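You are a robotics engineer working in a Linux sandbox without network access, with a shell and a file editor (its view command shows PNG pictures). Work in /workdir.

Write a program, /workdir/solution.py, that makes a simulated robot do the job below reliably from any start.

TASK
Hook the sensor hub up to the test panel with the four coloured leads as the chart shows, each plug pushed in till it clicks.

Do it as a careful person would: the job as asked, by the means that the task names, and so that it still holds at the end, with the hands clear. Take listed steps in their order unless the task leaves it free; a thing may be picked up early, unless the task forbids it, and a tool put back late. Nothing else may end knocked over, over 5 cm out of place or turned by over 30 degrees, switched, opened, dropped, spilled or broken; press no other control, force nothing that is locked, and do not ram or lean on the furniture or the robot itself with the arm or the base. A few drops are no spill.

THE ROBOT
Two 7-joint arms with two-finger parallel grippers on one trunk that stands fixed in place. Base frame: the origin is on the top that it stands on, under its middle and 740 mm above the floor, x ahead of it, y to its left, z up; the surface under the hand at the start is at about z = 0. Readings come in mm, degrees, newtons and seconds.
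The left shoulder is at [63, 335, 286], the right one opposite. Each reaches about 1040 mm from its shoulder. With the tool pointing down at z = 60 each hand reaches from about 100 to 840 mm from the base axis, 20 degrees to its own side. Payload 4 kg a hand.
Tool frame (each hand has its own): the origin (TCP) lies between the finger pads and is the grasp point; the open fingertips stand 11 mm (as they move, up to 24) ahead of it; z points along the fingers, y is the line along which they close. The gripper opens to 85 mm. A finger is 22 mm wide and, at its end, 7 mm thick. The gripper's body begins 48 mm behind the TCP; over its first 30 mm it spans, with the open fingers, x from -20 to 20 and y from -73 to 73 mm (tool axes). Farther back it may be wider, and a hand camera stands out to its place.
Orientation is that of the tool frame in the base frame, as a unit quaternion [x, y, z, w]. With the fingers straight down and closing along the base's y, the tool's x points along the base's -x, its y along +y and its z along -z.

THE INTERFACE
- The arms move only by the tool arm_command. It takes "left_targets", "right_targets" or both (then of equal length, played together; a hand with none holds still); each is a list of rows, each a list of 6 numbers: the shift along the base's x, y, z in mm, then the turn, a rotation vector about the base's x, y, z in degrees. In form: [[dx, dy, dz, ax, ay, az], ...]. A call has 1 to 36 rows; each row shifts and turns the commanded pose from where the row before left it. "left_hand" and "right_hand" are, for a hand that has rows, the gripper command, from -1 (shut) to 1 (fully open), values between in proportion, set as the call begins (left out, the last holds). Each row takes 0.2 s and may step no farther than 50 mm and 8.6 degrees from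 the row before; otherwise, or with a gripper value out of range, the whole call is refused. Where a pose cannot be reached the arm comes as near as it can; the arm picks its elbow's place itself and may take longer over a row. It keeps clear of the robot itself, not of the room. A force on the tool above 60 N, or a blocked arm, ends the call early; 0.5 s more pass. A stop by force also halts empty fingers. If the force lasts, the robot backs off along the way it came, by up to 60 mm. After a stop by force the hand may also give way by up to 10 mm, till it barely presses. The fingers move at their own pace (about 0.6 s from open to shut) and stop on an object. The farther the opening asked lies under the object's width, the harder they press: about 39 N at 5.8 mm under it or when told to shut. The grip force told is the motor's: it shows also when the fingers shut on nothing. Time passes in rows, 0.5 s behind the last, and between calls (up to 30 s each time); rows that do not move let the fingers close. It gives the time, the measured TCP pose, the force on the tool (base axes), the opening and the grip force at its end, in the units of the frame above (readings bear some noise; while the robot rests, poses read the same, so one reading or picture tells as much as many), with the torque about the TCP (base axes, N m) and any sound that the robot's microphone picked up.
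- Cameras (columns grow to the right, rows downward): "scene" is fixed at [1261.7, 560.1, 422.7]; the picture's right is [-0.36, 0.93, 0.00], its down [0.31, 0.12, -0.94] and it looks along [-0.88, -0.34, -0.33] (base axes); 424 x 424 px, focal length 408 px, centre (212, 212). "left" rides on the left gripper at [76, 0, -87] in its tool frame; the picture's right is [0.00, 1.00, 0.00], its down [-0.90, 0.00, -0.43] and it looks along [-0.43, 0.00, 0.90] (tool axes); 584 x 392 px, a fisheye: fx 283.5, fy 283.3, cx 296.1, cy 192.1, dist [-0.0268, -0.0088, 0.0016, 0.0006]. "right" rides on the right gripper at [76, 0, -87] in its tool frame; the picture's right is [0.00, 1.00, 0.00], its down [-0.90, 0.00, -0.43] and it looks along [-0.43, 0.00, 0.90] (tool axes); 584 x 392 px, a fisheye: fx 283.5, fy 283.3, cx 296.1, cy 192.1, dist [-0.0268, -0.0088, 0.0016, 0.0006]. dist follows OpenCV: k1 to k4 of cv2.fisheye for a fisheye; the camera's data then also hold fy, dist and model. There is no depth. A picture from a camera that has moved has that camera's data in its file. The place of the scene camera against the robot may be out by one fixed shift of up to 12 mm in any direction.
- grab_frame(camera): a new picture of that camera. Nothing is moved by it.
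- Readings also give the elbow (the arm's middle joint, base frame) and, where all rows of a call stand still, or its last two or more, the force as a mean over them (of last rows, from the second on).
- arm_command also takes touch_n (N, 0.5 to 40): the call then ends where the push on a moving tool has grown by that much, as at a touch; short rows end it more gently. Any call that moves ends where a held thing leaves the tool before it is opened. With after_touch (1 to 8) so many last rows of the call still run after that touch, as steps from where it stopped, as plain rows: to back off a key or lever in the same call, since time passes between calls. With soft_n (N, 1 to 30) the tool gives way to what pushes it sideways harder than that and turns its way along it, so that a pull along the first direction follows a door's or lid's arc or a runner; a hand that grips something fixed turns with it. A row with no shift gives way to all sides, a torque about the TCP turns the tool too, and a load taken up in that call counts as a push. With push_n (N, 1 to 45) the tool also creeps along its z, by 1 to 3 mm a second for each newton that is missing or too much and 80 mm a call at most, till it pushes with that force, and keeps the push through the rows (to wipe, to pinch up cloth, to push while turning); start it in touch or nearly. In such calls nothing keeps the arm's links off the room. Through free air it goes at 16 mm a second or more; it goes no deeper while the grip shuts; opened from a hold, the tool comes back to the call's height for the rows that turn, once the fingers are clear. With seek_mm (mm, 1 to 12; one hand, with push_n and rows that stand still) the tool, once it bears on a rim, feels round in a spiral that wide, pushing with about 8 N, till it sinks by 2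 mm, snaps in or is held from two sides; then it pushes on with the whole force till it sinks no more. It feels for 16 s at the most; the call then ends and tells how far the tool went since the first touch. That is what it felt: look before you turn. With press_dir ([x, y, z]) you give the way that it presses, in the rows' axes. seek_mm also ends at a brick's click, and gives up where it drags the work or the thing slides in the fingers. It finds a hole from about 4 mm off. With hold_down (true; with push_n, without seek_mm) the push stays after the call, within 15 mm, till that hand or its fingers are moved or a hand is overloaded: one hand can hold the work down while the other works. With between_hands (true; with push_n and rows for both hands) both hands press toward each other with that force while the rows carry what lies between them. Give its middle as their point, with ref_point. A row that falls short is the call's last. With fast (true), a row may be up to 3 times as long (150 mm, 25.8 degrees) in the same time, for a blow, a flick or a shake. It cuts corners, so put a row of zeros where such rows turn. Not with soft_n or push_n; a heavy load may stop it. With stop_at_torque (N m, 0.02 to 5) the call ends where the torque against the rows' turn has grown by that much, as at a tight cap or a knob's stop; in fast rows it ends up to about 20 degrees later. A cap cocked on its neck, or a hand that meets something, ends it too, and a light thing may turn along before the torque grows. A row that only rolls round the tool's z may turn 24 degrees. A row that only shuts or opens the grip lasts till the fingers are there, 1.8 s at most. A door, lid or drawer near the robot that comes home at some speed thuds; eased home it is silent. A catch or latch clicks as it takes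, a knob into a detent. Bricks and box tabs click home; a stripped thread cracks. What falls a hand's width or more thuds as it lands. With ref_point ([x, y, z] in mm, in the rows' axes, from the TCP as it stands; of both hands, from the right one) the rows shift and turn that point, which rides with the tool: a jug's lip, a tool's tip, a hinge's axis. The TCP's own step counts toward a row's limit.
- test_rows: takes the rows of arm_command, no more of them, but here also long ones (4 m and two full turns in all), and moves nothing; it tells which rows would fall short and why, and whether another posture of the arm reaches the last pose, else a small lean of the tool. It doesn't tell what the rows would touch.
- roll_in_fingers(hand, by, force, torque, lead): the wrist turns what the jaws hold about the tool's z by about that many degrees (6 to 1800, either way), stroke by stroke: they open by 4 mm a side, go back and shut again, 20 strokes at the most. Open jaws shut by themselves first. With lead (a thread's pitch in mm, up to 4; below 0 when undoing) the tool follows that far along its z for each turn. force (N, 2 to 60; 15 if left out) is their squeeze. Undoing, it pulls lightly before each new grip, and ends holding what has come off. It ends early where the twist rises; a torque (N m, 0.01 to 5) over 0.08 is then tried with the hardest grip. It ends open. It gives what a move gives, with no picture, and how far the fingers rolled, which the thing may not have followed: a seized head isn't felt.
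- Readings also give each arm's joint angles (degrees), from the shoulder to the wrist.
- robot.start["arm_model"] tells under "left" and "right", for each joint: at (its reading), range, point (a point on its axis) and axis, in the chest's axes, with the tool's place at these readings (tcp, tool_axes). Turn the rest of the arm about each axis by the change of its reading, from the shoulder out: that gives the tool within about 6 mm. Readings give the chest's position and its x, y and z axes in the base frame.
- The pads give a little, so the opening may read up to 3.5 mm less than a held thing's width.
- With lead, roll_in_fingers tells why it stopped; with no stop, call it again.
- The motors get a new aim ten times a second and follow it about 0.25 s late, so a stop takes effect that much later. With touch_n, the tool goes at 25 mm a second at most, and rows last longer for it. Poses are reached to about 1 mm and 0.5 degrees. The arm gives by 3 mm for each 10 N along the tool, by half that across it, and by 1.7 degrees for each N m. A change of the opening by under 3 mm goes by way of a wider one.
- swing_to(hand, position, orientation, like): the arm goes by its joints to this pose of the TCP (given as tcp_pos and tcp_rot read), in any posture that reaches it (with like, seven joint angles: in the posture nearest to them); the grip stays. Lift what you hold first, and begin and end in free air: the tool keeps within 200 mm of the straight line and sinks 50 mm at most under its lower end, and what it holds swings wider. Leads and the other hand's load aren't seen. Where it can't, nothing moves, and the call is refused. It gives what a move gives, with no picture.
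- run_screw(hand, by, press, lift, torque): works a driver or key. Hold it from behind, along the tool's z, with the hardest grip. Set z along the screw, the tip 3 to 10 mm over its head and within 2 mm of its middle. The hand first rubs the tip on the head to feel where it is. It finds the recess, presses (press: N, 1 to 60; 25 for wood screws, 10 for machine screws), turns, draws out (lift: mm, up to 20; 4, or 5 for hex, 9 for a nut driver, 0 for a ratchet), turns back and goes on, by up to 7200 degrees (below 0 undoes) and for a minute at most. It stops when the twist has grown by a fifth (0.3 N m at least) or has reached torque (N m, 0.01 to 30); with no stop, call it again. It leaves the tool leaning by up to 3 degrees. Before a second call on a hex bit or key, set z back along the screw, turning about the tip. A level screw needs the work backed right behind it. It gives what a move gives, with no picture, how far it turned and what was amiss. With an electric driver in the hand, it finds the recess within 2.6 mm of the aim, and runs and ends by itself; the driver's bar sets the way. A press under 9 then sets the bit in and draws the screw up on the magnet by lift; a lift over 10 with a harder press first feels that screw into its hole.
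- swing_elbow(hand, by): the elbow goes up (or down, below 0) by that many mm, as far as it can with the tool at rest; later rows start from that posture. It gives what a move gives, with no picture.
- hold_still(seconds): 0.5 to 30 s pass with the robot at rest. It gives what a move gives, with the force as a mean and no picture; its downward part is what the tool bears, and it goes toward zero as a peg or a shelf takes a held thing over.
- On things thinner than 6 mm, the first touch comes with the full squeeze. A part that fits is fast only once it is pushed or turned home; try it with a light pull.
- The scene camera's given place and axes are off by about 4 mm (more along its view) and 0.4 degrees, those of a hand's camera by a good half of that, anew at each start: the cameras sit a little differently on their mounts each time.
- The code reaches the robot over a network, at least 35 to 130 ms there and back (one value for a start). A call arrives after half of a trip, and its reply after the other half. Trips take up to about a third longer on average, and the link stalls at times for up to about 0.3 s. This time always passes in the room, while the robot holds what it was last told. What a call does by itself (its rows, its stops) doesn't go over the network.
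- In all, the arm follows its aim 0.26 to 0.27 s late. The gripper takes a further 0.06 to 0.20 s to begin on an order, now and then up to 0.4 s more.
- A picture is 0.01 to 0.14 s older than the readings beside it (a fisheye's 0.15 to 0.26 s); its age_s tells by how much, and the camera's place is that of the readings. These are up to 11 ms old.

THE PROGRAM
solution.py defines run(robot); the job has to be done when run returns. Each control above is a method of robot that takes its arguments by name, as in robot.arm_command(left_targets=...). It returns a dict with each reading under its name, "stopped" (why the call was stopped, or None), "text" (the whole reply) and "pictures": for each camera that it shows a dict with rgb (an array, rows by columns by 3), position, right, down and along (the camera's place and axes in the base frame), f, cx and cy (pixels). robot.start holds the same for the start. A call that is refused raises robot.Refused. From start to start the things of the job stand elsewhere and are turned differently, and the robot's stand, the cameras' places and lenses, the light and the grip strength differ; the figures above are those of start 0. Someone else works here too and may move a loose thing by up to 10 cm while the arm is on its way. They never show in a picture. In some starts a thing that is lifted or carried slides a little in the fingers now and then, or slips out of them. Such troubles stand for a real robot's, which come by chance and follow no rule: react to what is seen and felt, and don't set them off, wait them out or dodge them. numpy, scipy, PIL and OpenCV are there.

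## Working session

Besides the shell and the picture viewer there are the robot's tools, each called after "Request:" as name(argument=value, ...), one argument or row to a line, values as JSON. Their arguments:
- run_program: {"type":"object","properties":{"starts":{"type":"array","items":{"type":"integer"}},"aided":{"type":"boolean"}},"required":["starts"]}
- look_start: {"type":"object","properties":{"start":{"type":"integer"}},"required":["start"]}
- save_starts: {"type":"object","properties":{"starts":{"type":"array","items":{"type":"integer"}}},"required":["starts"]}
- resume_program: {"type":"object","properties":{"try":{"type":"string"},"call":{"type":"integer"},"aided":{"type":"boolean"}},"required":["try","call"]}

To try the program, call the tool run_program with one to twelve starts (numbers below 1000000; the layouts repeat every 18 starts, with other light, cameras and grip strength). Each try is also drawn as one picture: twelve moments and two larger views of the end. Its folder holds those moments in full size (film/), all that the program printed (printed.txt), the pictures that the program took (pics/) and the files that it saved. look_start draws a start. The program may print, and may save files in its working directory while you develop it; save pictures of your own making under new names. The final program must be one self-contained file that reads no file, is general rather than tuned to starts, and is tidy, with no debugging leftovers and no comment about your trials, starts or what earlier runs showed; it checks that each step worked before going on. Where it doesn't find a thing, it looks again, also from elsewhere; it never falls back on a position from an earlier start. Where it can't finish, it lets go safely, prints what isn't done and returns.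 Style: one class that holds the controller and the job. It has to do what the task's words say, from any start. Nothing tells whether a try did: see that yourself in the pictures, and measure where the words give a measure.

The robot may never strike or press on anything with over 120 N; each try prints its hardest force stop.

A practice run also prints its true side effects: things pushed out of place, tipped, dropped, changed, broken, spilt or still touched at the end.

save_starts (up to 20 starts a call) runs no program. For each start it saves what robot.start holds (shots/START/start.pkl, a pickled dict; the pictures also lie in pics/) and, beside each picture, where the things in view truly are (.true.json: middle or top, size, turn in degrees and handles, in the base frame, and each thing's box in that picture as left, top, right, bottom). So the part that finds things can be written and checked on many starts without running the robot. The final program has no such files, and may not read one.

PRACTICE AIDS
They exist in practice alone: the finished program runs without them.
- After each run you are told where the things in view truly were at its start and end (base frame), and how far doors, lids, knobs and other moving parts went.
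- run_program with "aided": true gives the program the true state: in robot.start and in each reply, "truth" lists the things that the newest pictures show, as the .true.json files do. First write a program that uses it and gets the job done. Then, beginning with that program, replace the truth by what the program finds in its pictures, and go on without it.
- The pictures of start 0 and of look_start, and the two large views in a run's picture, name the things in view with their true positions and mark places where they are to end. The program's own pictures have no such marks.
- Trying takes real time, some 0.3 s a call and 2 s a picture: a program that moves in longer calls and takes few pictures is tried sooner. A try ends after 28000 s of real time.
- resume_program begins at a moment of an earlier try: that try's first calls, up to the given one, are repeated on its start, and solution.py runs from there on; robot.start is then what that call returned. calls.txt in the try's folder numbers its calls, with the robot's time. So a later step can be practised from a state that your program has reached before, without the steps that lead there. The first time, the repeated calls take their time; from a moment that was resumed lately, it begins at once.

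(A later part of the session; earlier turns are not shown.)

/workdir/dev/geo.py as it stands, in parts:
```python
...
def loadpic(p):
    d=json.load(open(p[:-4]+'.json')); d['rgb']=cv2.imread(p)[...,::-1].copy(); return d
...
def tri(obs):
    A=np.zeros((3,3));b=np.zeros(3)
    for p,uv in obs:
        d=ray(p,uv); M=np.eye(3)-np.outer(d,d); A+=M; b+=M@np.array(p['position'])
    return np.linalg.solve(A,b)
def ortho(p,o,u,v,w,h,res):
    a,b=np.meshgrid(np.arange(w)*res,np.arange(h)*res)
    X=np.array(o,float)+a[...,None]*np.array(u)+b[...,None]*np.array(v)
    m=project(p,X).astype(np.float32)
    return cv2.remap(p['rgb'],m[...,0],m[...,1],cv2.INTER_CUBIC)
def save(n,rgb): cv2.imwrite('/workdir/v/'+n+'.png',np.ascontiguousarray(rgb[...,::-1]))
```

View /workdir/v/z.png

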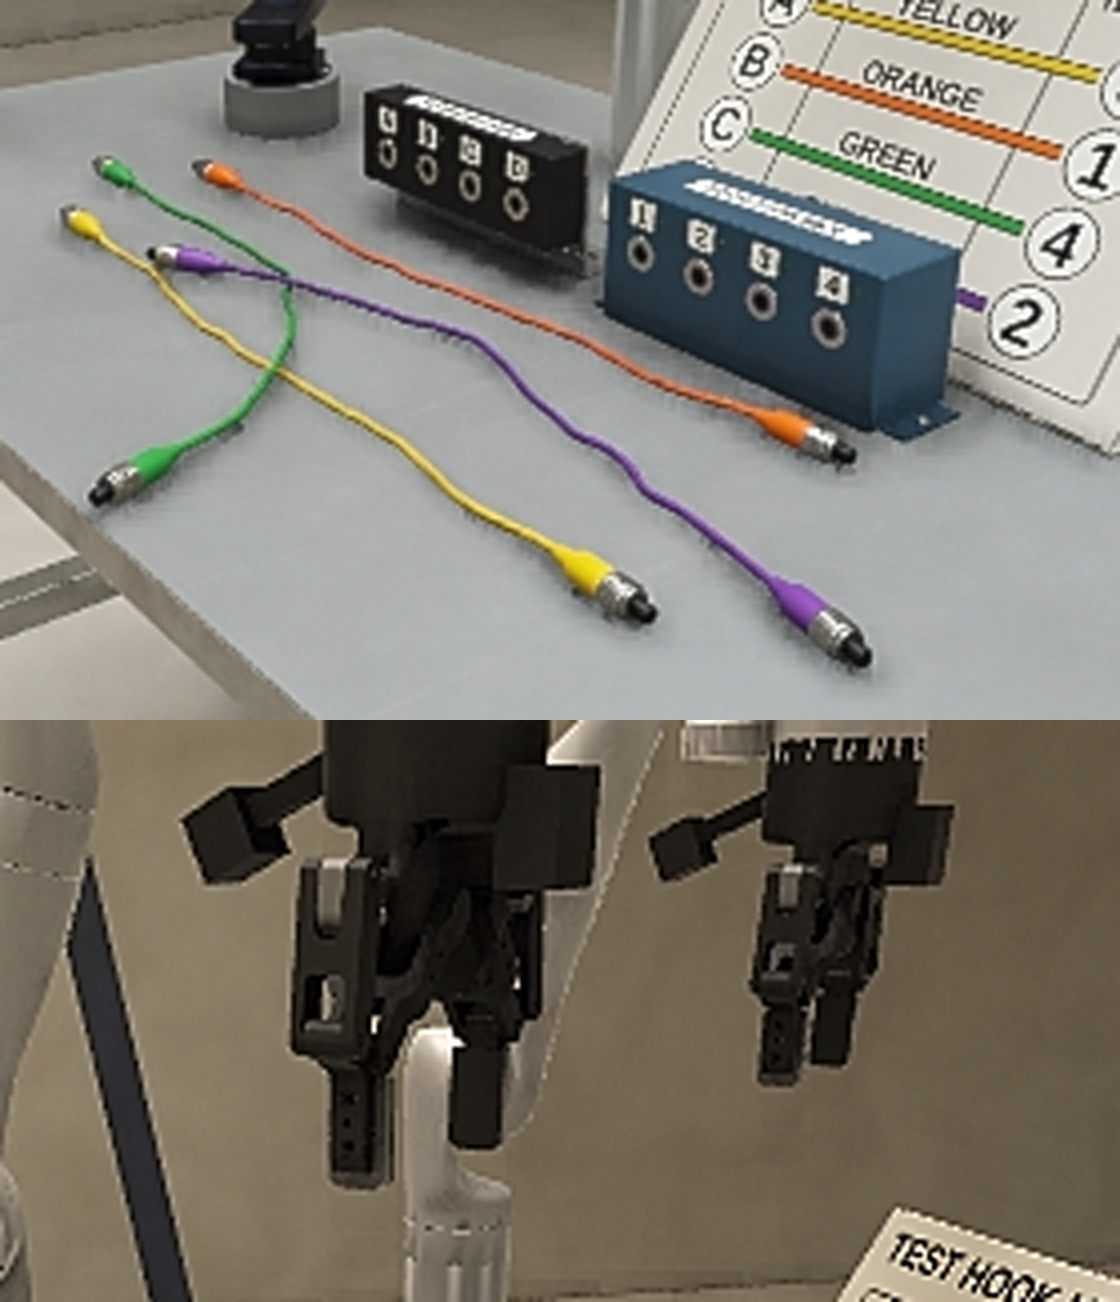

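```bash
cd /workdir; cat > dev/explib.py <<'E'
import numpy as np, time, pickle
from scipy.spatial.transform import Rotation as Rot
Z=np.array([0,0,1.])
def toolR(head,tilt=0):
    h,t=np.radians([head,tilt]); f=np.array([np.cos(h),np.sin(h),0])
    z=-np.cos(t)*Z+np.sin(t)*f; x=-(np.cos(t)*f+np.sin(t)*Z)
    return np.column_stack([x,np.cross(z,x),z])
class X:
    def __init__(s,robot): s.r=robot; s.last=robot.start; s.n=0
    def pose(s,h): return np.array(s.last[h+'_tcp_pos']),Rot.from_quat(s.last[h+'_tcp_rot']).as_matrix()
    def head(s,h):
        R=s.pose(h)[1]; return np.degrees(np.arctan2(R[1,1],R[0,1]))-90
    def cmd(s,h,rows,grip=None,**k):
        a={h+'_targets':[[float(v) for v in r] for r in rows]}
        if grip is not None: a[h+'_hand']=grip/42.5-1
        t=time.time(); s.last=s.r.arm_command(**a,**k); s.show(h,t); return s.last
    def show(s,h,t):
        l=s.last
        print('t',l['time'],'real %.1f'%(time.time()-t),h,l[h+'_tcp_pos'],'F',l[h+'_contact_force'],'T',l[h+'_wrist_torque'],'op',l[h+'_opening'],l[h+'_finger_force'],'J',l[h+'_joint angles'],'stop',l['stopped'],[ (k,l[k]) for k in l if k not in s.r.start],list(l.get('pictures',{})))
    def go(s,h,p,R=None,spin=0,grip=None,step=45,**k):
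        p0,R0=s.pose(h)
        if R is None: R=R0
        R1=Rot.from_rotvec([0,0,spin],degrees=True).as_matrix()@R0
        rv=Rot.from_matrix(R@R1.T).as_rotvec(degrees=True)
        n=int(max(1,np.ceil(np.linalg.norm(np.array(p)-p0)/step),np.ceil((abs(spin)+np.linalg.norm(rv))/8.3)))
        rows=[];Rp=Rot.from_matrix(R0)
        for i in range(1,n+1):
            Ri=Rot.from_rotvec(rv*i/n,degrees=True)*Rot.from_rotvec([0,0,spin*i/n],degrees=True)*Rot.from_matrix(R0)
            rows.append(list((np.array(p)-p0)/n)+list((Ri*Rp.inv()).as_rotvec(degrees=True))); Rp=Ri
        for i in range(0,n,36): s.cmd(h,rows[i:i+36],grip,**k)
        return s.last
    def pic(s,c):
        t=time.time(); r=s.r.grab_frame(camera=c); print('pic',c,'%.1f'%(time.time()-t),r.get('time')); return r['pictures'][c]
E
cat dev/explib.py > solution.py; cat >> solution.py <<'E'
def run(robot):
    x=X(robot)
    n=np.array([.73,-.68,0]); u=np.array([.68,.73,0])
    hub=np.array([228,262,60.]); pan=np.array([380,420,60.])
    x.go('left',[480,500,400],toolR(137),spin=-223)
    print(x.last['text'])
    x.go('right',hub+n*150+Z*190,toolR(137),spin=-223)
    r=robot.grab_frame(camera='right'); print(r.keys()); print(r['text'])
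    x.go('right',hub+n*90+Z*60,toolR(137,20)); x.pic('right')
    x.go('right',hub+n*50+Z*20,toolR(137,35)); x.pic('right'); x.pic('scene')
    x.go('right',hub+n*50+Z*20+u*50,toolR(137,35)); x.pic('right')
    x.go('right',hub+n*50+Z*20-u*50,toolR(137,35)); x.pic('right')
    x.go('right',[316,-70,150],toolR(228),spin=91); x.pic('right')
    x.go('right',[316,-70,50],toolR(228)); x.pic('right')
    x.go('left',pan+n*90+Z*60,toolR(137,20)); x.pic('left')
    x.go('left',pan+n*50+Z*20,toolR(137,35)); x.pic('left'); x.pic('scene')
    x.go('left',pan+n*50+Z*20+u*50,toolR(137,35)); x.pic('left')
    x.go('left',pan+n*50+Z*20-u*50,toolR(137,35)); x.pic('left')
    r=robot.test_rows(left_targets=[[600,0,0,0,0,0]]); print(r)
    r=robot.test_rows(left_targets=[[0,0,100,0,0,0],[0,0,0,0,0,170],[0,0,0,0,0,170]]); print(r)
E
```

```text
(no output)
```

Request:
run_program(
  starts=[0],
  aided=true,
)

```text
start 0: the program ran to its end; ended at 28 s after 27 calls; force stops 0; side effects: none; picture: runs/002_start0/film.png
truly, at the start (base frame, mm): green lead middle [512.0, 121.0, 3.0]; green plug middle [316.0, -70.0, 8.0], turned 138.0 degrees; green plug middle [710.0, 311.0, 8.0], turned 138.0 degrees; yellow lead middle [358.0, 133.0, 3.0]; yellow plug middle [140.0, -43.0, 8.0], turned 133.0 degrees; yellow plug middle [575.0, 310.0, 8.0], turned 139.0 degrees; purple lead middle [444.0, 382.0, 3.0]; purple plug middle [233.0, 207.0, 8.0], turned -159.0 degrees; purple plug middle [656.0, 555.0, 8.0], turned 155.0 degrees; orange lead middle [283.0, 299.0, 3.0]; orange plug middle [59.0, 131.0, 8.0], turned 131.0 degrees; orange plug middle [506.0, 468.0, 8.0], turned 137.0 degrees; hook-up chart middle [241.0, 554.0, 133.0], turned 47.0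 degrees
truly, at the end (base frame, mm): green lead middle [512.0, 121.0, 3.0]; green plug middle [316.0, -70.0, 8.0], turned 138.0 degrees; green plug middle [710.0, 311.0, 8.0], turned 138.0 degrees; yellow lead middle [358.0, 133.0, 3.0]; yellow plug middle [140.0, -43.0, 8.0], turned 133.0 degrees; yellow plug middle [575.0, 310.0, 8.0], turned 139.0 degrees; purple lead middle [444.0, 382.0, 3.0]; purple plug middle [233.0, 207.0, 8.0], turned -159.0 degrees; purple plug middle [656.0, 555.0, 8.0], turned 155.0 degrees; orange lead middle [283.0, 299.0, 3.0]; orange plug middle [59.0, 131.0, 8.0], turned 131.0 degrees; orange plug middle [506.0, 468.0, 8.0], turned 137.0 degrees; hook-up chart middle [241.0, 554.0, 133.0], turned 47.0 degrees
lt': 90, 'foot_top_z': [0.0, 16.0]}, {'name': 'hook-up chart', 'centre': [241.0, 554.0, 133.0], 'size': [420.0, 193.0, 265.0], 'yaw': 47.0, 'tilt': 0, 'foot_top_z': [0.0, 265.0]}], 'pictures': {}}
{'stopped': None, 'text': 'left hand would fall short: row 3 (row 3: joint 4 at its end (1 is at the shoulder); short by 1.0 mm and 139.0 degrees; another posture of the arm reaches the last pose)', 'left hand would fall short': 'row 3 (row 3: joint 4 at its end (1 is at the shoulder); short by 1.0 mm and 139.0 degrees; another posture of the arm reaches the last pose)', 'truth': [{'name': 'green lead', 'centre': [512.0, 121.0, 3.0], 'corners': [[339.0, -48.0, 8.0], [339.0, -48.0, 8.0], [687.0, 289.0, 8.0], [687.0, 289.0, 8.0]], 'top_z': 8.0}, {'name': 'green plug', 'centre': [316.0, -70.0, 8.0], 'size': [16.0, 16.0, 52.0], 'yaw': 138.0, 'tilt': 90, 'foot_top_z': [0.0, 16.0]}, {'name': 'green plug', 'centre': [710.0, 311.0, 8.0], 'size': [16.0, 16.0, 52.0], 'yaw': 138.0, 'tilt': 90, 'foot_top_z': [0.0, 16.0]}, {'name': 'yellow lead',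 'centre': [358.0, 133.0, 3.0], 'corners': [[165.0, -23.0, 8.0], [165.0, -23.0, 8.0], [550.0, 290.0, 8.0], [550.0, 290.0, 8.0]], 'top_z': 8.0}, {'name': 'yellow plug', 'centre': [140.0, -43.0, 8.0], 'size': [16.0, 16.0, 52.0], 'yaw': 133.0, 'tilt': 90, 'foot_top_z': [0.0, 16.0]}, {'name': 'yellow plug', 'centre': [575.0, 310.0, 8.0], 'size': [16.0, 16.0, 52.0], 'yaw': 139.0, 'tilt': 90, 'foot_top_z': [0.0, 16.0]}, {'name': 'purple lead', 'centre': [444.0, 382.0, 3.0], 'corners': [[258.0, 227.0, 8.0], [258.0, 227.0, 8.0], [632.0, 535.0, 8.0], [632.0, 535.0, 8.0]], 'top_z': 8.0}, {'name': 'purple plug', 'centre': [233.0, 207.0, 8.0], 'size': [16.0, 16.0, 52.0], 'yaw': -159.0, 'tilt': 90, 'foot_top_z': [0.0, 16.0]}, {'name': 'purple plug', 'centre': [656.0, 555.0, 8.0], 'size': [16.0, 16.0, 52.0], 'yaw': 155.0, 'tilt': 90, 'foot_top_z': [0.0, 16.0]}, {'name': 'orange lead', 'centre': [283.0, 299.0, 3.0], 'corners': [[84.0, 150.0, 8.0], [84.0, 150.0, 8.0], [480.0, 449.0, 8.0], [480.0, 449.0, 8.0]], 'top_z': 8.0}, {'name': 'orange plug', 'centre': [59.0, 131.0, 8.0], 'size': [16.0, 16.0, 52.0], 'yaw': 131.0, 'tilt': 90, 'foot_top_z': [0.0, 16.0]}, {'name': 'orange plug', 'centre': [506.0, 468.0, 8.0], 'size': [16.0, 16.0, 52.0], 'yaw': 137.0, 'tilt': 90, 'foot_top_z': [0.0, 16.0]}, {'name': 'hook-up chart', 'centre': [241.0, 554.0, 133.0], 'size': [420.0, 193.0, 265.0], 'yaw': 47.0, 'tilt': 0, 'foot_top_z': [0.0, 265.0]}], 'pictures': {}}
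```

```bash
cd /workdir; ls runs/002_start0 runs/002_start0/pics | head -80; cut -c1-330 runs/002_start0/printed.txt; cat runs/002_start0/calls.txt | cut -c1-150 | head -8
cat > dev/m.py <<'E'
import sys,cv2,numpy as np,glob
# usage: m.py out cols scale files...
out,cols,sc=sys.argv[1],int(sys.argv[2]),float(sys.argv[3]); fs=sys.argv[4:]
ims=[]
for f in fs:
    im=cv2.imread(f); im=cv2.resize(im,None,fx=sc,fy=sc,interpolation=cv2.INTER_CUBIC if sc>1 else cv2.INTER_AREA)
    cv2.putText(im,f.split('/')[-1][:-4],(5,15),0,0.5,(0,0,255),1); ims.append(im)
H=max(i.shape[0] for i in ims);W=max(i.shape[1] for i in ims)
o=np.zeros((H*((len(ims)+cols-1)//cols),W*cols,3),np.uint8)
for k,i in enumerate(ims): o[k//cols*H:k//cols*H+i.shape[0],k%cols*W:k%cols*W+i.shape[1]]=i
cv2.imwrite('/workdir/v/'+out+'.png',o)
E
python3 dev/m.py z 3 1 runs/002_start0/pics/0[0-9][0-9]_*.png
```

```text
runs/002_start0:
calls.txt
film
film.png
pics
printed.txt
solution.py

runs/002_start0/pics:
000_left.json
000_left.png
000_right.json
000_right.png
000_scene.json
000_scene.png
005_right.json
005_right.png
007_right.json
007_right.png
009_right.json
009_right.png
010_scene.json
010_scene.png
012_right.json
012_right.png
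014_right.json
014_right.png
017_right.json
017_right.png
019_right.json
019_right.png
021_left.json
021_left.png
023_left.json
023_left.png
024_scene.json
024_scene.png
026_left.json
026_left.png
028_left.json
028_left.png
t 6.1 real 5.8 left [480.6, 501.9, 399.5] F [0.3, 0.4, 0.4] T [0.01, 0.01, 0.03] op 85.4 0.0 J [-9.4, 19.7, 20.4, 66.2, -6.7, 95.2, 71.4] stop None [("left joints allow a turn about the tool's z of", [110.0, -280.0])] []
time: 6.1
left_tcp_pos: [480.6, 501.9, 399.5]
left_tcp_rot: [0.929, -0.369, -0.001, -0.001]
left_contact_force: [0.3, 0.4, 0.4]
left_wrist_torque: [0.01, 0.01, 0.03]
left_opening: 85.4
left_finger_force: 0.0
left_joint angles: [-9.4, 19.7, 20.4, 66.2, -6.7, 95.2, 71.4]
left_elbow: [201.5, 361.4, 679.9]
right_tcp_pos: [374.1, 41.3, 291.3]
right_tcp_rot: [0.0, 1.0, 0.0, 0.0]
right_contact_force: [0.4, 0.8, -0.7]
right_wrist_torque: [0.01, 0.04, 0.02]
right_opening: 85.3
right_finger_force: 0.0
right_joint angles: [49.6, 25.1, -0.1, 77.0, 0.0, 77.9, 130.3]
right_elbow: [178.6, -195.4, 669.8]
left joints allow a turn about the tool's z of: [110.0, -280.0]
chest position: [-0.1, -0.1, 285.9]
chest axes: [[1.0, 0.0, 0.0], [0.0, 1.0, 0.0], [0.0, 0.0, 1.0]]
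t 12.1 real 6.4 right [336.3, 161.1, 250.0] F [-0.6, 0.4, 0.2] T [-0.02, -0.03, -0.02] op 85.3 0.0 J [83.3, 42.2, 48.2, 65.4, -30.2, 84.1, -83.7] stop None [("right joints allow a turn about the tool's z of", [100.0, -290.0])] []
dict_keys(['stopped', 'text', 'taken', 'truth', 'pictures'])
taken
t 13.5 real 0.9 right [295.1, 199.5, 122.3] F [-0.2, 0.1, 0.1] T [0.01, -0.01, 0.01] op 85.3 0.1 J [74.8, 47.8, 35.8, 80.3, -50.5, 68.0, -67.6] stop None [("right joints allow a turn about the tool's z of", [110.0, -320.0])] []
pic right 1.8 None
t 14.5 real 0.7 right [263.3, 228.9, 78.0] F [0.6, 0.3, -0.1] T [-0.04, -0.01, 0.03] op 85.3 0.0 J [66.7, 52.5, 25.1, 84.6, -64.6, 64.4, -53.8] stop None [("right joints allow a turn about the tool's z of", [120.0, -310.0])] []
pic right 1.5 None
pic scene 0.5 None
t 15.8 real 1.2 right [297.6, 264.4, 82.0] F [0.7, 0.2, -0.2] T [-0.01, 0.01, 0.01] op 85.3 0.1 J [64.5, 57.2, 25.4, 72.0, -62.7, 69.1, -60.5] stop None [("right joints allow a turn about the tool's z of", [120.0, -300.0])] []
pic right 1.7 None
t 17.1 real 1.3 right [229.4, 191.7, 78.2] F [-0.2, -0.2, 0.3] T [0.03, 0.01, -0.01] op 85.3 0.1 J [68.0, 47.7, 24.1, 96.1, -66.6, 59.9, -47.6] stop None [("right joints allow a turn about the tool's z of", [130.0, -320.0])] []
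pic right 1.6 None
t 21.0 real 2.8 right [315.9, -71.2, 150.3] F [-0.3, -0.6, 0.0] T [0.03, -0.05, -0.05] op 85.3 0.0 J [67.0, 20.6, 28.2, 116.3, -13.3, 46.0, 17.1] stop None [("right joints allow a turn about the tool's z of", [250.0, -250.0])] []
pic right 2.4 None
t 22.2 real 1.2 right [317.5, -68.9, 49.8] F [0.1, -1.1, 0.4] T [0.01, -0.01, 0.01] op 85.3 0.1 J [60.8, 33.5, 21.1, 121.5, -23.7, 29.0, 26.0] stop None [("right joints allow a turn about the tool's z of", [250.0, -240.0])] []
pic right 1.6 None
t 24.4 real 2.1 left [446.2, 358.7, 120.4] F [0.2, 0.8, 0.1] T [0.0, 0.01, 0.0] op 85.4 0.1 J [16.6, 35.5, 17.3, 99.8, 3.6, 61.3, 39.6] stop None [("left joints allow a turn about the tool's z of", [200.0, -280.0])] []
pic left 1.6 None
t 25.5 real 1.0 left [416.4, 386.1, 80.5] F [-0.8, 0.5, 0.0] T [-0.02, -0.02, -0.02] op 85.4 0.2 J [19.9, 45.8, 19.6, 98.0, 8.6, 65.3, 35.2] stop None [("left joints allow a turn about the tool's z of", [200.0, -200.0])] []
pic left 1.6 None
pic scene 0.5 None
t 26.5 real 1.0 left [449.6, 421.7, 78.8] F [-0.2, -0.2, -0.5] T [0.03, -0.03, -0.03] op 85.4 0.1 J [15.1, 49.0, 20.1, 91.0, 9.6, 68.0, 38.9] stop None [("left joints allow a turn about the tool's z of", [190.0, -280.0])] []
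pic left 1.6 None
t 27.9 real 0.9 left [382.2, 348.7, 80.5] F [-0.2, -0.1, -0.2] T [0.01, -0.01, 0.0] op 85.4 0.0 J [25.6, 43.8, 19.8, 103.4, 6.5, 63.8, 31.2] stop None [("left joints allow a turn about the tool's z of", [210.0, -180.0])] []
pic left 1.5 None
{'stopped': None, 'text': 'left hand would fall short: row 1 (row 1: joint 6 at its end (1 is at the shoulder); short by 326.0 mm and 0.0 degrees; no clear posture reaches the last pose from here)', 'left hand would fall short': 'row 1 (row 1: joint 6 at its end (1 is at the shoulder); short by 326.0 mm and 0.0 degrees; no clear
{'stopped': None, 'text': 'left hand would fall short: row 3 (row 3: joint 4 at its end (1 is at the shoulder); short by 1.0 mm and 139.0 degrees; another posture of the arm reaches the last pose)', 'left hand would fall short': 'row 3 (row 3: joint 4 at its end (1 is at the shoulder); short by 1.0 mm and 139.0 degrees; another 
1 6.1 s arm_command
2 12.1 s arm_command
3 12.1 s grab_frame
4 13.5 s arm_command
5 13.5 s grab_frame
6 14.5 s arm_command
7 14.6 s grab_frame
8 14.6 s grab_frame
```

View /workdir/v/z.png

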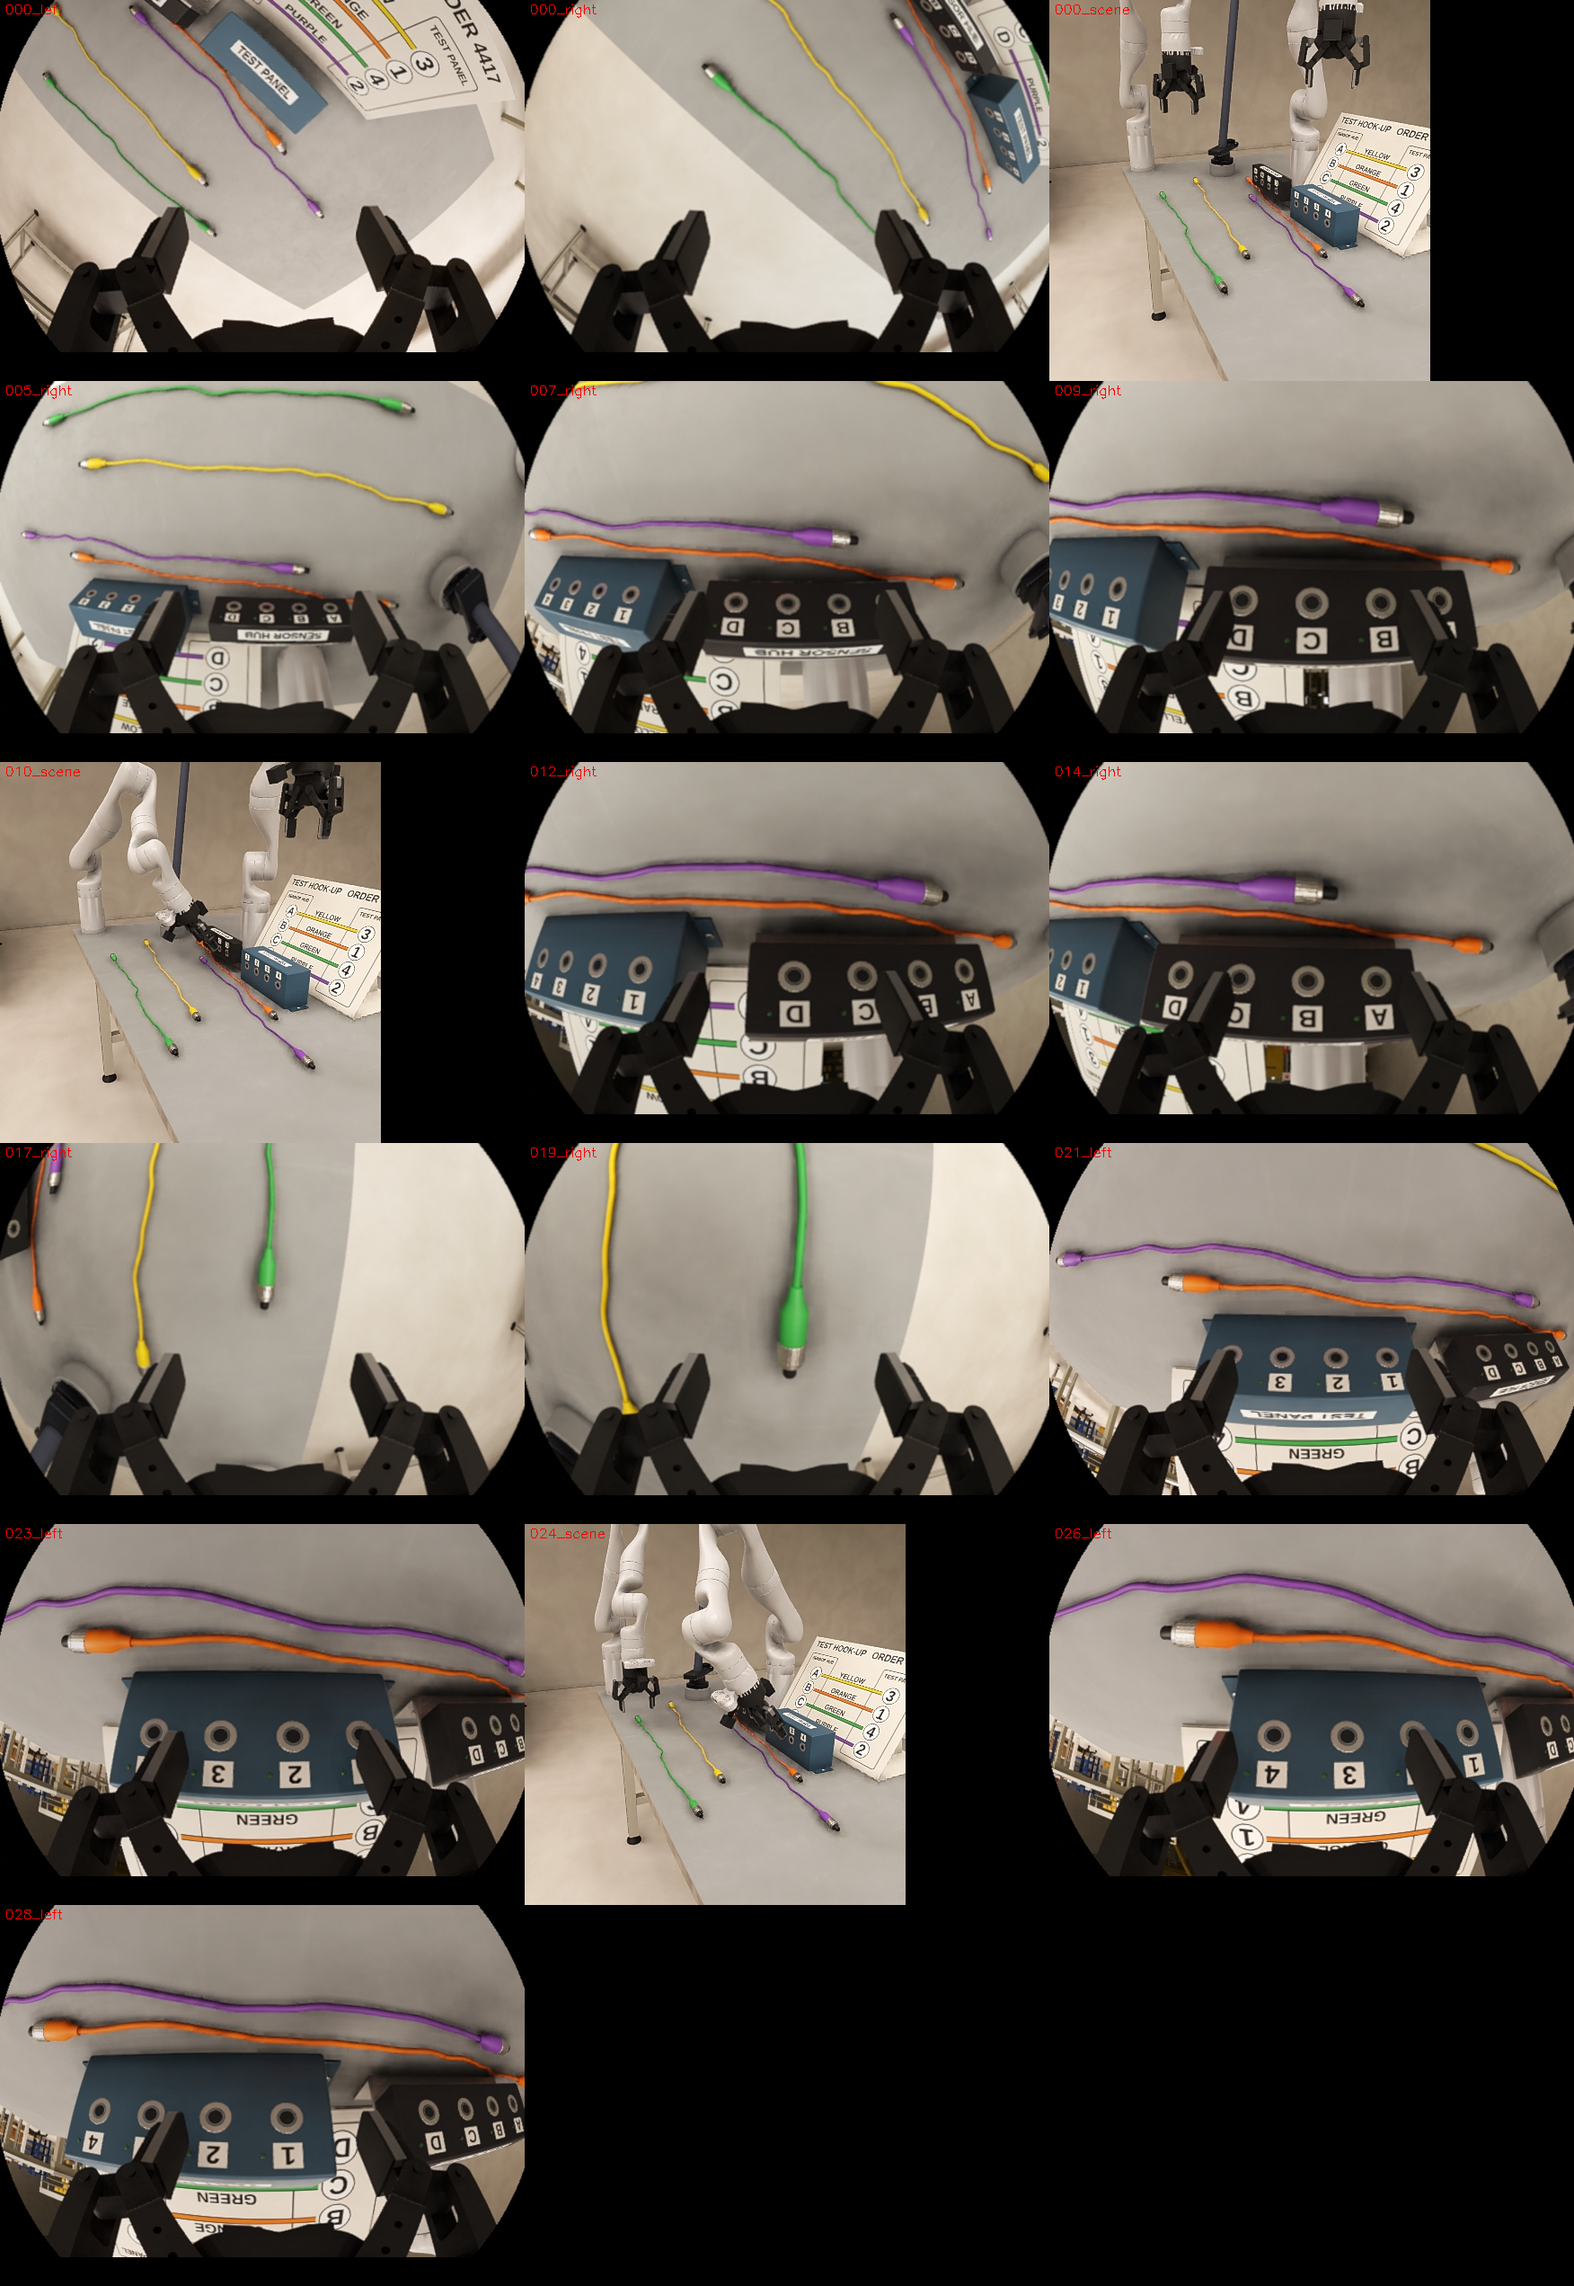

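```bash
cd /workdir/dev; cat > meas.py <<'E'
from geo import *
P=lambda n: loadpic(f'../runs/002_start0/pics/{n}.png')
k=1752/1596
def uv(x,y,c,r): return [x*k-584*c,y*k-424*r]
L={'4':[('023_left',uv(156,1759,0,4)),('026_left',uv(1291,1759,2,4)),('028_left',uv(100,2140,0,5))],
'3':[('023_left',uv(223,1760,0,4)),('026_left',uv(1365,1760,2,4)),('021_left',uv(1299,1375,2,3))],
'2':[('023_left',uv(296,1760,0,4)),('028_left',uv(218,2146,0,5)),('021_left',uv(1354,1376,2,3))],
'1':[('026_left',uv(1491,1755,2,4)),('028_left',uv(290,2147,0,5)),('021_left',uv(1406,1377,2,3))],
'D':[('012_right',uv(805,989,1,2)),('014_right',uv(1197,989,2,2)),('007_right',uv(746,610,1,1))],
'C':[('012_right',uv(873,991,1,2)),('009_right',uv(1329,611,2,1)),('007_right',uv(799,611,1,1))],
'B':[('012_right',uv(933,989,1,2)),('009_right',uv(1400,611,2,1)),('014_right',uv(1326,994,2,2))],
'A':[('012_right',uv(981,982,1,2)),('014_right',uv(1395,995,2,2))]}
S={n:tri([(P(a),b) for a,b in o]) for n,o in L.items()}
for n in S: print(n,S[n].round(1))
ims=[]
for a,b,pic in [('A','D','009_right'),('1','4','026_left')]:
    u=S[b]-S[a]; print(np.linalg.norm(u)/3, np.degrees(np.arctan2(u[1],u[0]))); u[2]=0; u/=np.linalg.norm(u)
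    c=(S[a]+S[b])/2
    ims.append(ortho(P(pic),c-u*120+[0,0,50],u,[0,0,-1],1200,550,0.2))
p=P('019_right'); h=np.radians(228); d=np.array([np.cos(h),np.sin(h),0]); n=np.array([-d[1],d[0],0])
ims.append(ortho(p,np.array([316,-70,8])-d*70-n*15,d,n,1200,300,0.1))
p=P('026_left'); h=np.radians(47); d=np.array([np.cos(h),np.sin(h),0]); n=np.array([-d[1],d[0],0])
ims.append(ortho(p,np.array([506,468,8])-d*70-n*15,d,n,1200,300,0.1))
save('z',np.vstack(ims))
E
python3 meas.py
```

```text
4 [440.5 467.   51.8]
3 [410.7 431.7  52. ]
2 [376.9 399.9  51.3]
1 [345.9 365.9  51.9]
D [263.3 294.5  52.4]
C [233.5 260.   54.6]
B [198.8 228.   53.2]
A [172.5 191.7  54.1]
45.72793588128231 48.53692742830034
46.154072333874986 46.90723025115352
```

View /workdir/v/z.png

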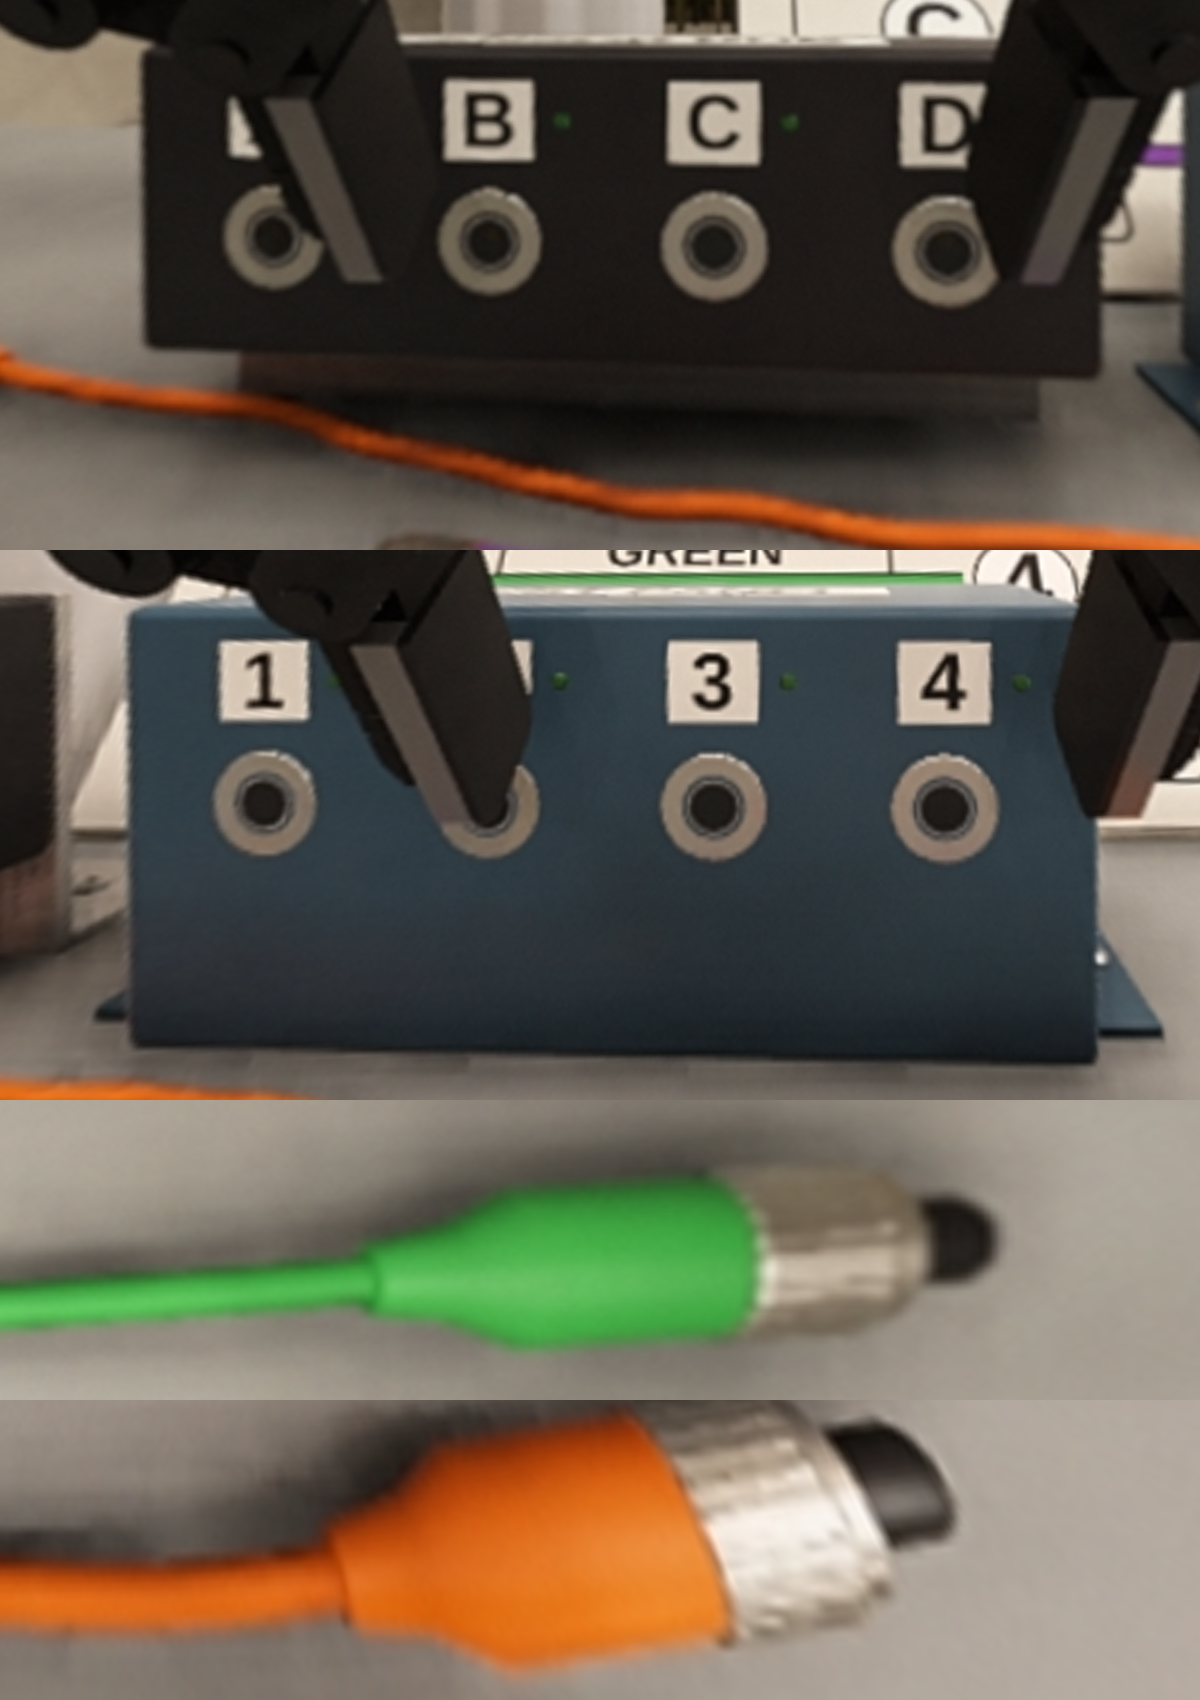

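```bash
cd /workdir; python3 - <<'E'
s=open('dev/explib.py').read()
s=s.replace("[ (k,l[k]) for k in l if k not in s.r.start],list(l.get('pictures',{})))","[ (k,l[k]) for k in l if k not in s.r.start and 'allow' not in k and k!='truth'])")
s=s.replace("t=time.time(); r=s.r.grab_frame(camera=c); print('pic',c,'%.1f'%(time.time()-t),r.get('time')); return r['pictures'][c]","s.last=s.r.hold_still(seconds=0.5); r=s.r.grab_frame(camera=c); print('pic',c,s.last[c+'_tcp_pos'] if c!='scene' else '',s.last[c+'_tcp_rot'] if c!='scene' else ''); return r['pictures'][c]")
s=s.replace("'real %.1f'%(time.time()-t),","").replace("'J',l[h+'_joint angles'],","")
open('dev/explib.py','w').write(s)
E
cat dev/explib.py > solution.py; cat >> solution.py <<'E'
def run(robot):
    x=X(robot)
    n=np.array([.73,-.68,0]); u=np.array([.68,.73,0])
    hub=np.array([217,244,50.]); pan=np.array([393,416,50.])
    x.go('left',[520,560,400],toolR(137),spin=-223)
    x.go('right',hub+n*150+Z*190,toolR(137),spin=-223,grip=85)
    x.pic('right')
    for dn,dz,du,h,t in [(90,60,0,137,20),(60,30,0,137,35),(60,30,40,165,20),(60,30,-40,110,20),(60,40,0,137,0),(50,20,90,137,30)]:
        x.go('right',hub+n*dn+Z*dz+u*du,toolR(h,t)); x.pic('right')
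    d=np.array([np.cos(np.radians(228)),np.sin(np.radians(228)),0])
    g=np.array([316,-70,0])-10*d
    x.go('right',g+Z*120,toolR(228),spin=91,grip=32); x.pic('right')
    x.go('right',g+Z*60,toolR(228)); x.pic('right')
    x.go('right',g+Z*30,toolR(228)); x.pic('right')
    x.cmd('right',[[0,0,-2,0,0,0]]*6,touch_n=3)
    x.cmd('right',[[0,0,0,0,0,0]]*2)
    x.cmd('right',[[0,0,2,0,0,0]])
    x.cmd('right',[[0,0,0,0,0,0]]*3,grip=0); x.pic('right')
    x.go('right',g+Z*70,toolR(228)); x.pic('right')
    c=np.array([233,260,50.])
    x.go('right',c+n*100+Z*16,toolR(137),step=25); x.pic('right'); x.pic('scene')
    x.go('right',c+n*50+Z*16,toolR(137)); x.pic('right')
    x.cmd('right',[list(-n*2)+[0,0,0]]*15,touch_n=4); x.pic('right')
    print(x.last['text'])
E
```

```text
(no output)
```

Request:
run_program(
  starts=[0],
)

```text
start 0: the program ran to its end; ended at 57 s after 51 calls; force stops 0; side effects: hookup green lead hub is still touched; picture: runs/003_start0/film.png
truly, at the start (base frame, mm): green lead middle [512.0, 121.0, 3.0]; green plug middle [316.0, -70.0, 8.0], turned 138.0 degrees; green plug middle [710.0, 311.0, 8.0], turned 138.0 degrees; yellow lead middle [358.0, 133.0, 3.0]; yellow plug middle [140.0, -43.0, 8.0], turned 133.0 degrees; yellow plug middle [575.0, 310.0, 8.0], turned 139.0 degrees; purple lead middle [444.0, 382.0, 3.0]; purple plug middle [233.0, 207.0, 8.0], turned -159.0 degrees; purple plug middle [656.0, 555.0, 8.0], turned 155.0 degrees; orange lead middle [283.0, 299.0, 3.0]; orange plug middle [59.0, 131.0, 8.0], turned 131.0 degrees; orange plug middle [506.0, 468.0, 8.0], turned 137.0 degrees; hook-up chart middle [241.0, 554.0, 133.0], turned 47.0 degrees
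truly, at the end (base frame, mm): green lead middle [498.0, 194.0, 14.0]; green plug middle [252.0, 243.0, 49.0], turned -65.0 degrees; green plug middle [713.0, 312.0, 8.0], turned -27.0 degrees; yellow lead middle [358.0, 133.0, 3.0]; yellow plug middle [140.0, -43.0, 8.0], turned 133.0 degrees; yellow plug middle [575.0, 310.0, 8.0], turned 139.0 degrees; purple lead middle [444.0, 382.0, 3.0]; purple plug middle [233.0, 207.0, 8.0], turned -159.0 degrees; purple plug middle [656.0, 555.0, 8.0], turned 155.0 degrees; orange lead middle [283.0, 299.0, 3.0]; orange plug middle [59.0, 131.0, 8.0], turned 131.0 degrees; orange plug middle [506.0, 468.0, 8.0], turned 137.0 degrees; hook-up chart middle [241.0, 554.0, 133.0], turned 47.0 degrees
on the row's line, as far along as the tool got [('stopped in row 6 (right hand)', "the force on the tool changed by as much as was asked; the commanded pose now lies on the row's line, as far along as the tool got")]
t 39.8 right [322.5, -63.4, 23.5] F [-0.9, 0.0, 1.0] T [-0.01, 0.0, 0.01] op 32.4 0.1 stop None [('left_mean force', [0.08, -0.13, -0.17]), ('right_mean force', [0.06, 0.09, 0.8])]
t 40.6 right [322.5, -63.3, 24.4] F [-0.9, -0.4, -0.2] T [0.0, 0.02, 0.0] op 32.4 0.0 stop None []
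t 42.2 right [322.6, -63.4, 24.4] F [0.8, 0.1, 0.0] T [-0.03, 0.0, -0.03] op 16.1 38.6 stop None [('left_mean force', [-0.01, 0.17, 0.14]), ('right_mean force', [0.13, -0.14, 0.16])]
pic right [322.5, -63.4, 24.4] [0.914, 0.405, -0.002, 0.003]
t 44.3 right [323.6, -63.0, 71.9] F [0.1, 0.5, -0.5] T [-0.03, 0.01, -0.03] op 16.1 38.7 stop None []
pic right [323.5, -63.1, 71.4] [0.913, 0.408, -0.001, 0.0]
t 48.1 right [304.9, 193.0, 64.7] F [0.4, 0.0, -0.5] T [-0.01, 0.01, 0.03] op 16.1 38.6 stop None []
pic right [304.9, 193.3, 66.0] [0.93, -0.367, 0.002, -0.002]
pic scene  
t 51.6 right [270.5, 225.8, 65.9] F [0.4, -0.2, 0.0] T [0.03, 0.02, 0.01] op 16.1 38.8 stop None []
pic right [270.5, 225.7, 66.5] [0.93, -0.367, -0.002, -0.001]
t 55.5 right [258.2, 236.7, 64.8] F [0.2, -0.5, -0.3] T [-0.03, 0.02, -0.01] op 16.1 39.3 stop stopped in row 11 (right hand): the force on the tool changed by as much as was asked; the commanded pose now lies on the row's line, as far along as the tool got [('stopped in row 11 (right hand)', "the force on the tool changed by as much as was asked; the commanded pose now lies on the row's line, as far along as the tool got")]
pic right [258.2, 236.7, 64.8] [0.93, -0.368, 0.0, 0.0]
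time: 56.5
left_tcp_pos: [518.8, 560.8, 400.2]
left_tcp_rot: [0.931, -0.366, -0.001, 0.0]
left_contact_force: [-0.7, 0.0, -1.0]
left_mean force: [-0.03, -0.09, 0.19]
left_wrist_torque: [0.0, 0.01, 0.02]
left_opening: 85.4
left_finger_force: 0.0
left_joint angles: [-19.1, 29.2, 16.3, 51.0, -7.9, 100.8, 74.8]
left_elbow: [253.7, 403.4, 650.7]
right_tcp_pos: [258.2, 236.7, 64.8]
right_tcp_rot: [0.93, -0.368, 0.0, 0.0]
right_contact_force: [2.0, -0.4, -0.1]
right_mean force: [0.66, -0.53, -0.5]
right_wrist_torque: [0.0, 0.03, 0.0]
right_opening: 16.1
right_finger_force: 38.8
right_joint angles: [91.7, 58.6, 45.6, 70.8, -41.5, 67.0, -87.7]
right_elbow: [59.0, 32.1, 502.9]
chest position: [-0.1, -0.1, 285.9]
chest axes: [[1.0, 0.0, 0.0], [0.0, 1.0, 0.0], [0.0, 0.0, 1.0]]
```

```bash
cd /workdir; cut -c1-130 runs/003_start0/printed.txt | head -28; ls runs/003_start0/pics/*.png | xargs -n1 basename | tr '\n' ' '; python3 dev/m.py z 3 1 $(ls runs/003_start0/pics/*.png | tail -9)
```

```text
t 6.0 left [518.9, 561.0, 400.2] F [0.3, 0.4, 0.5] T [0.01, 0.01, 0.03] op 85.4 0.0 stop None []
t 12.0 right [325.3, 142.2, 239.6] F [-0.4, 0.3, 0.2] T [-0.01, -0.01, -0.02] op 85.3 0.0 stop None []
pic right [325.4, 142.0, 239.8] [0.931, -0.365, -0.001, -0.001]
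t 14.4 right [283.3, 182.1, 111.1] F [0.7, 0.1, -0.1] T [-0.02, 0.0, 0.03] op 85.3 0.0 stop None []
pic right [283.3, 182.0, 111.3] [0.915, -0.364, -0.16, -0.063]
t 16.5 right [260.6, 203.5, 78.6] F [0.1, 0.0, 0.6] T [0.0, 0.01, 0.01] op 85.3 0.1 stop None []
pic right [260.1, 203.3, 78.4] [0.888, -0.348, -0.28, -0.108]
t 19.0 right [288.2, 231.7, 81.8] F [-0.2, -0.2, 0.4] T [0.0, -0.06, 0.02] op 85.3 0.0 stop None []
pic right [288.2, 232.0, 81.9] [0.976, -0.127, -0.174, -0.023]
t 22.1 right [234.1, 174.4, 78.6] F [0.4, -0.1, -0.6] T [-0.01, -0.03, 0.04] op 85.3 0.1 stop None []
pic right [233.6, 174.7, 78.0] [0.806, -0.566, -0.141, -0.099]
t 24.8 right [261.4, 203.2, 90.1] F [0.0, -0.1, 0.2] T [-0.01, 0.01, 0.01] op 85.3 0.1 stop None []
pic right [260.9, 203.1, 90.2] [0.93, -0.367, -0.001, 0.0]
t 27.3 right [314.2, 275.9, 69.1] F [-0.3, -0.3, -0.3] T [0.0, 0.02, -0.01] op 85.3 0.0 stop None []
pic right [314.2, 275.6, 68.9] [0.9, -0.353, -0.24, -0.094]
t 31.9 right [322.3, -61.7, 121.1] F [1.0, -0.4, 0.8] T [0.03, -0.01, 0.03] op 32.4 0.0 stop None []
pic right [322.5, -61.0, 120.9] [0.914, 0.405, -0.002, -0.002]
t 34.2 right [323.9, -64.0, 59.5] F [0.7, -0.1, 1.1] T [-0.02, 0.02, -0.02] op 32.4 0.0 stop None []
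pic right [323.9, -63.7, 59.9] [0.913, 0.408, 0.002, -0.001]
t 36.1 right [322.6, -63.1, 29.2] F [-0.7, -0.1, 0.2] T [0.02, 0.02, 0.02] op 32.4 0.0 stop None []
pic right [322.5, -63.2, 29.6] [0.914, 0.405, -0.002, 0.003]
t 38.9 right [322.5, -63.4, 23.4] F [-0.6, -0.3, 0.4] T [0.01, -0.01, 0.03] op 32.4 0.0 stop stopped in row 6 (right hand): the fo
t 39.8 right [322.5, -63.4, 23.5] F [-0.9, 0.0, 1.0] T [-0.01, 0.0, 0.01] op 32.4 0.1 stop None [('left_mean force', [0.08, -0.13,
t 40.6 right [322.5, -63.3, 24.4] F [-0.9, -0.4, -0.2] T [0.0, 0.02, 0.0] op 32.4 0.0 stop None []
t 42.2 right [322.6, -63.4, 24.4] F [0.8, 0.1, 0.0] T [-0.03, 0.0, -0.03] op 16.1 38.6 stop None [('left_mean force', [-0.01, 0.17
pic right [322.5, -63.4, 24.4] [0.914, 0.405, -0.002, 0.003]
t 44.3 right [323.6, -63.0, 71.9] F [0.1, 0.5, -0.5] T [-0.03, 0.01, -0.03] op 16.1 38.7 stop None []
pic right [323.5, -63.1, 71.4] [0.913, 0.408, -0.001, 0.0]
000_left.png 000_right.png 000_scene.png 006_right.png 009_right.png 013_right.png 016_right.png 020_right.png 023_right.png 027_right.png 030_right.png 034_right.png 037_right.png 044_right.png 048_right.png 051_right.png 053_scene.png 056_right.png 060_right.png 
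```

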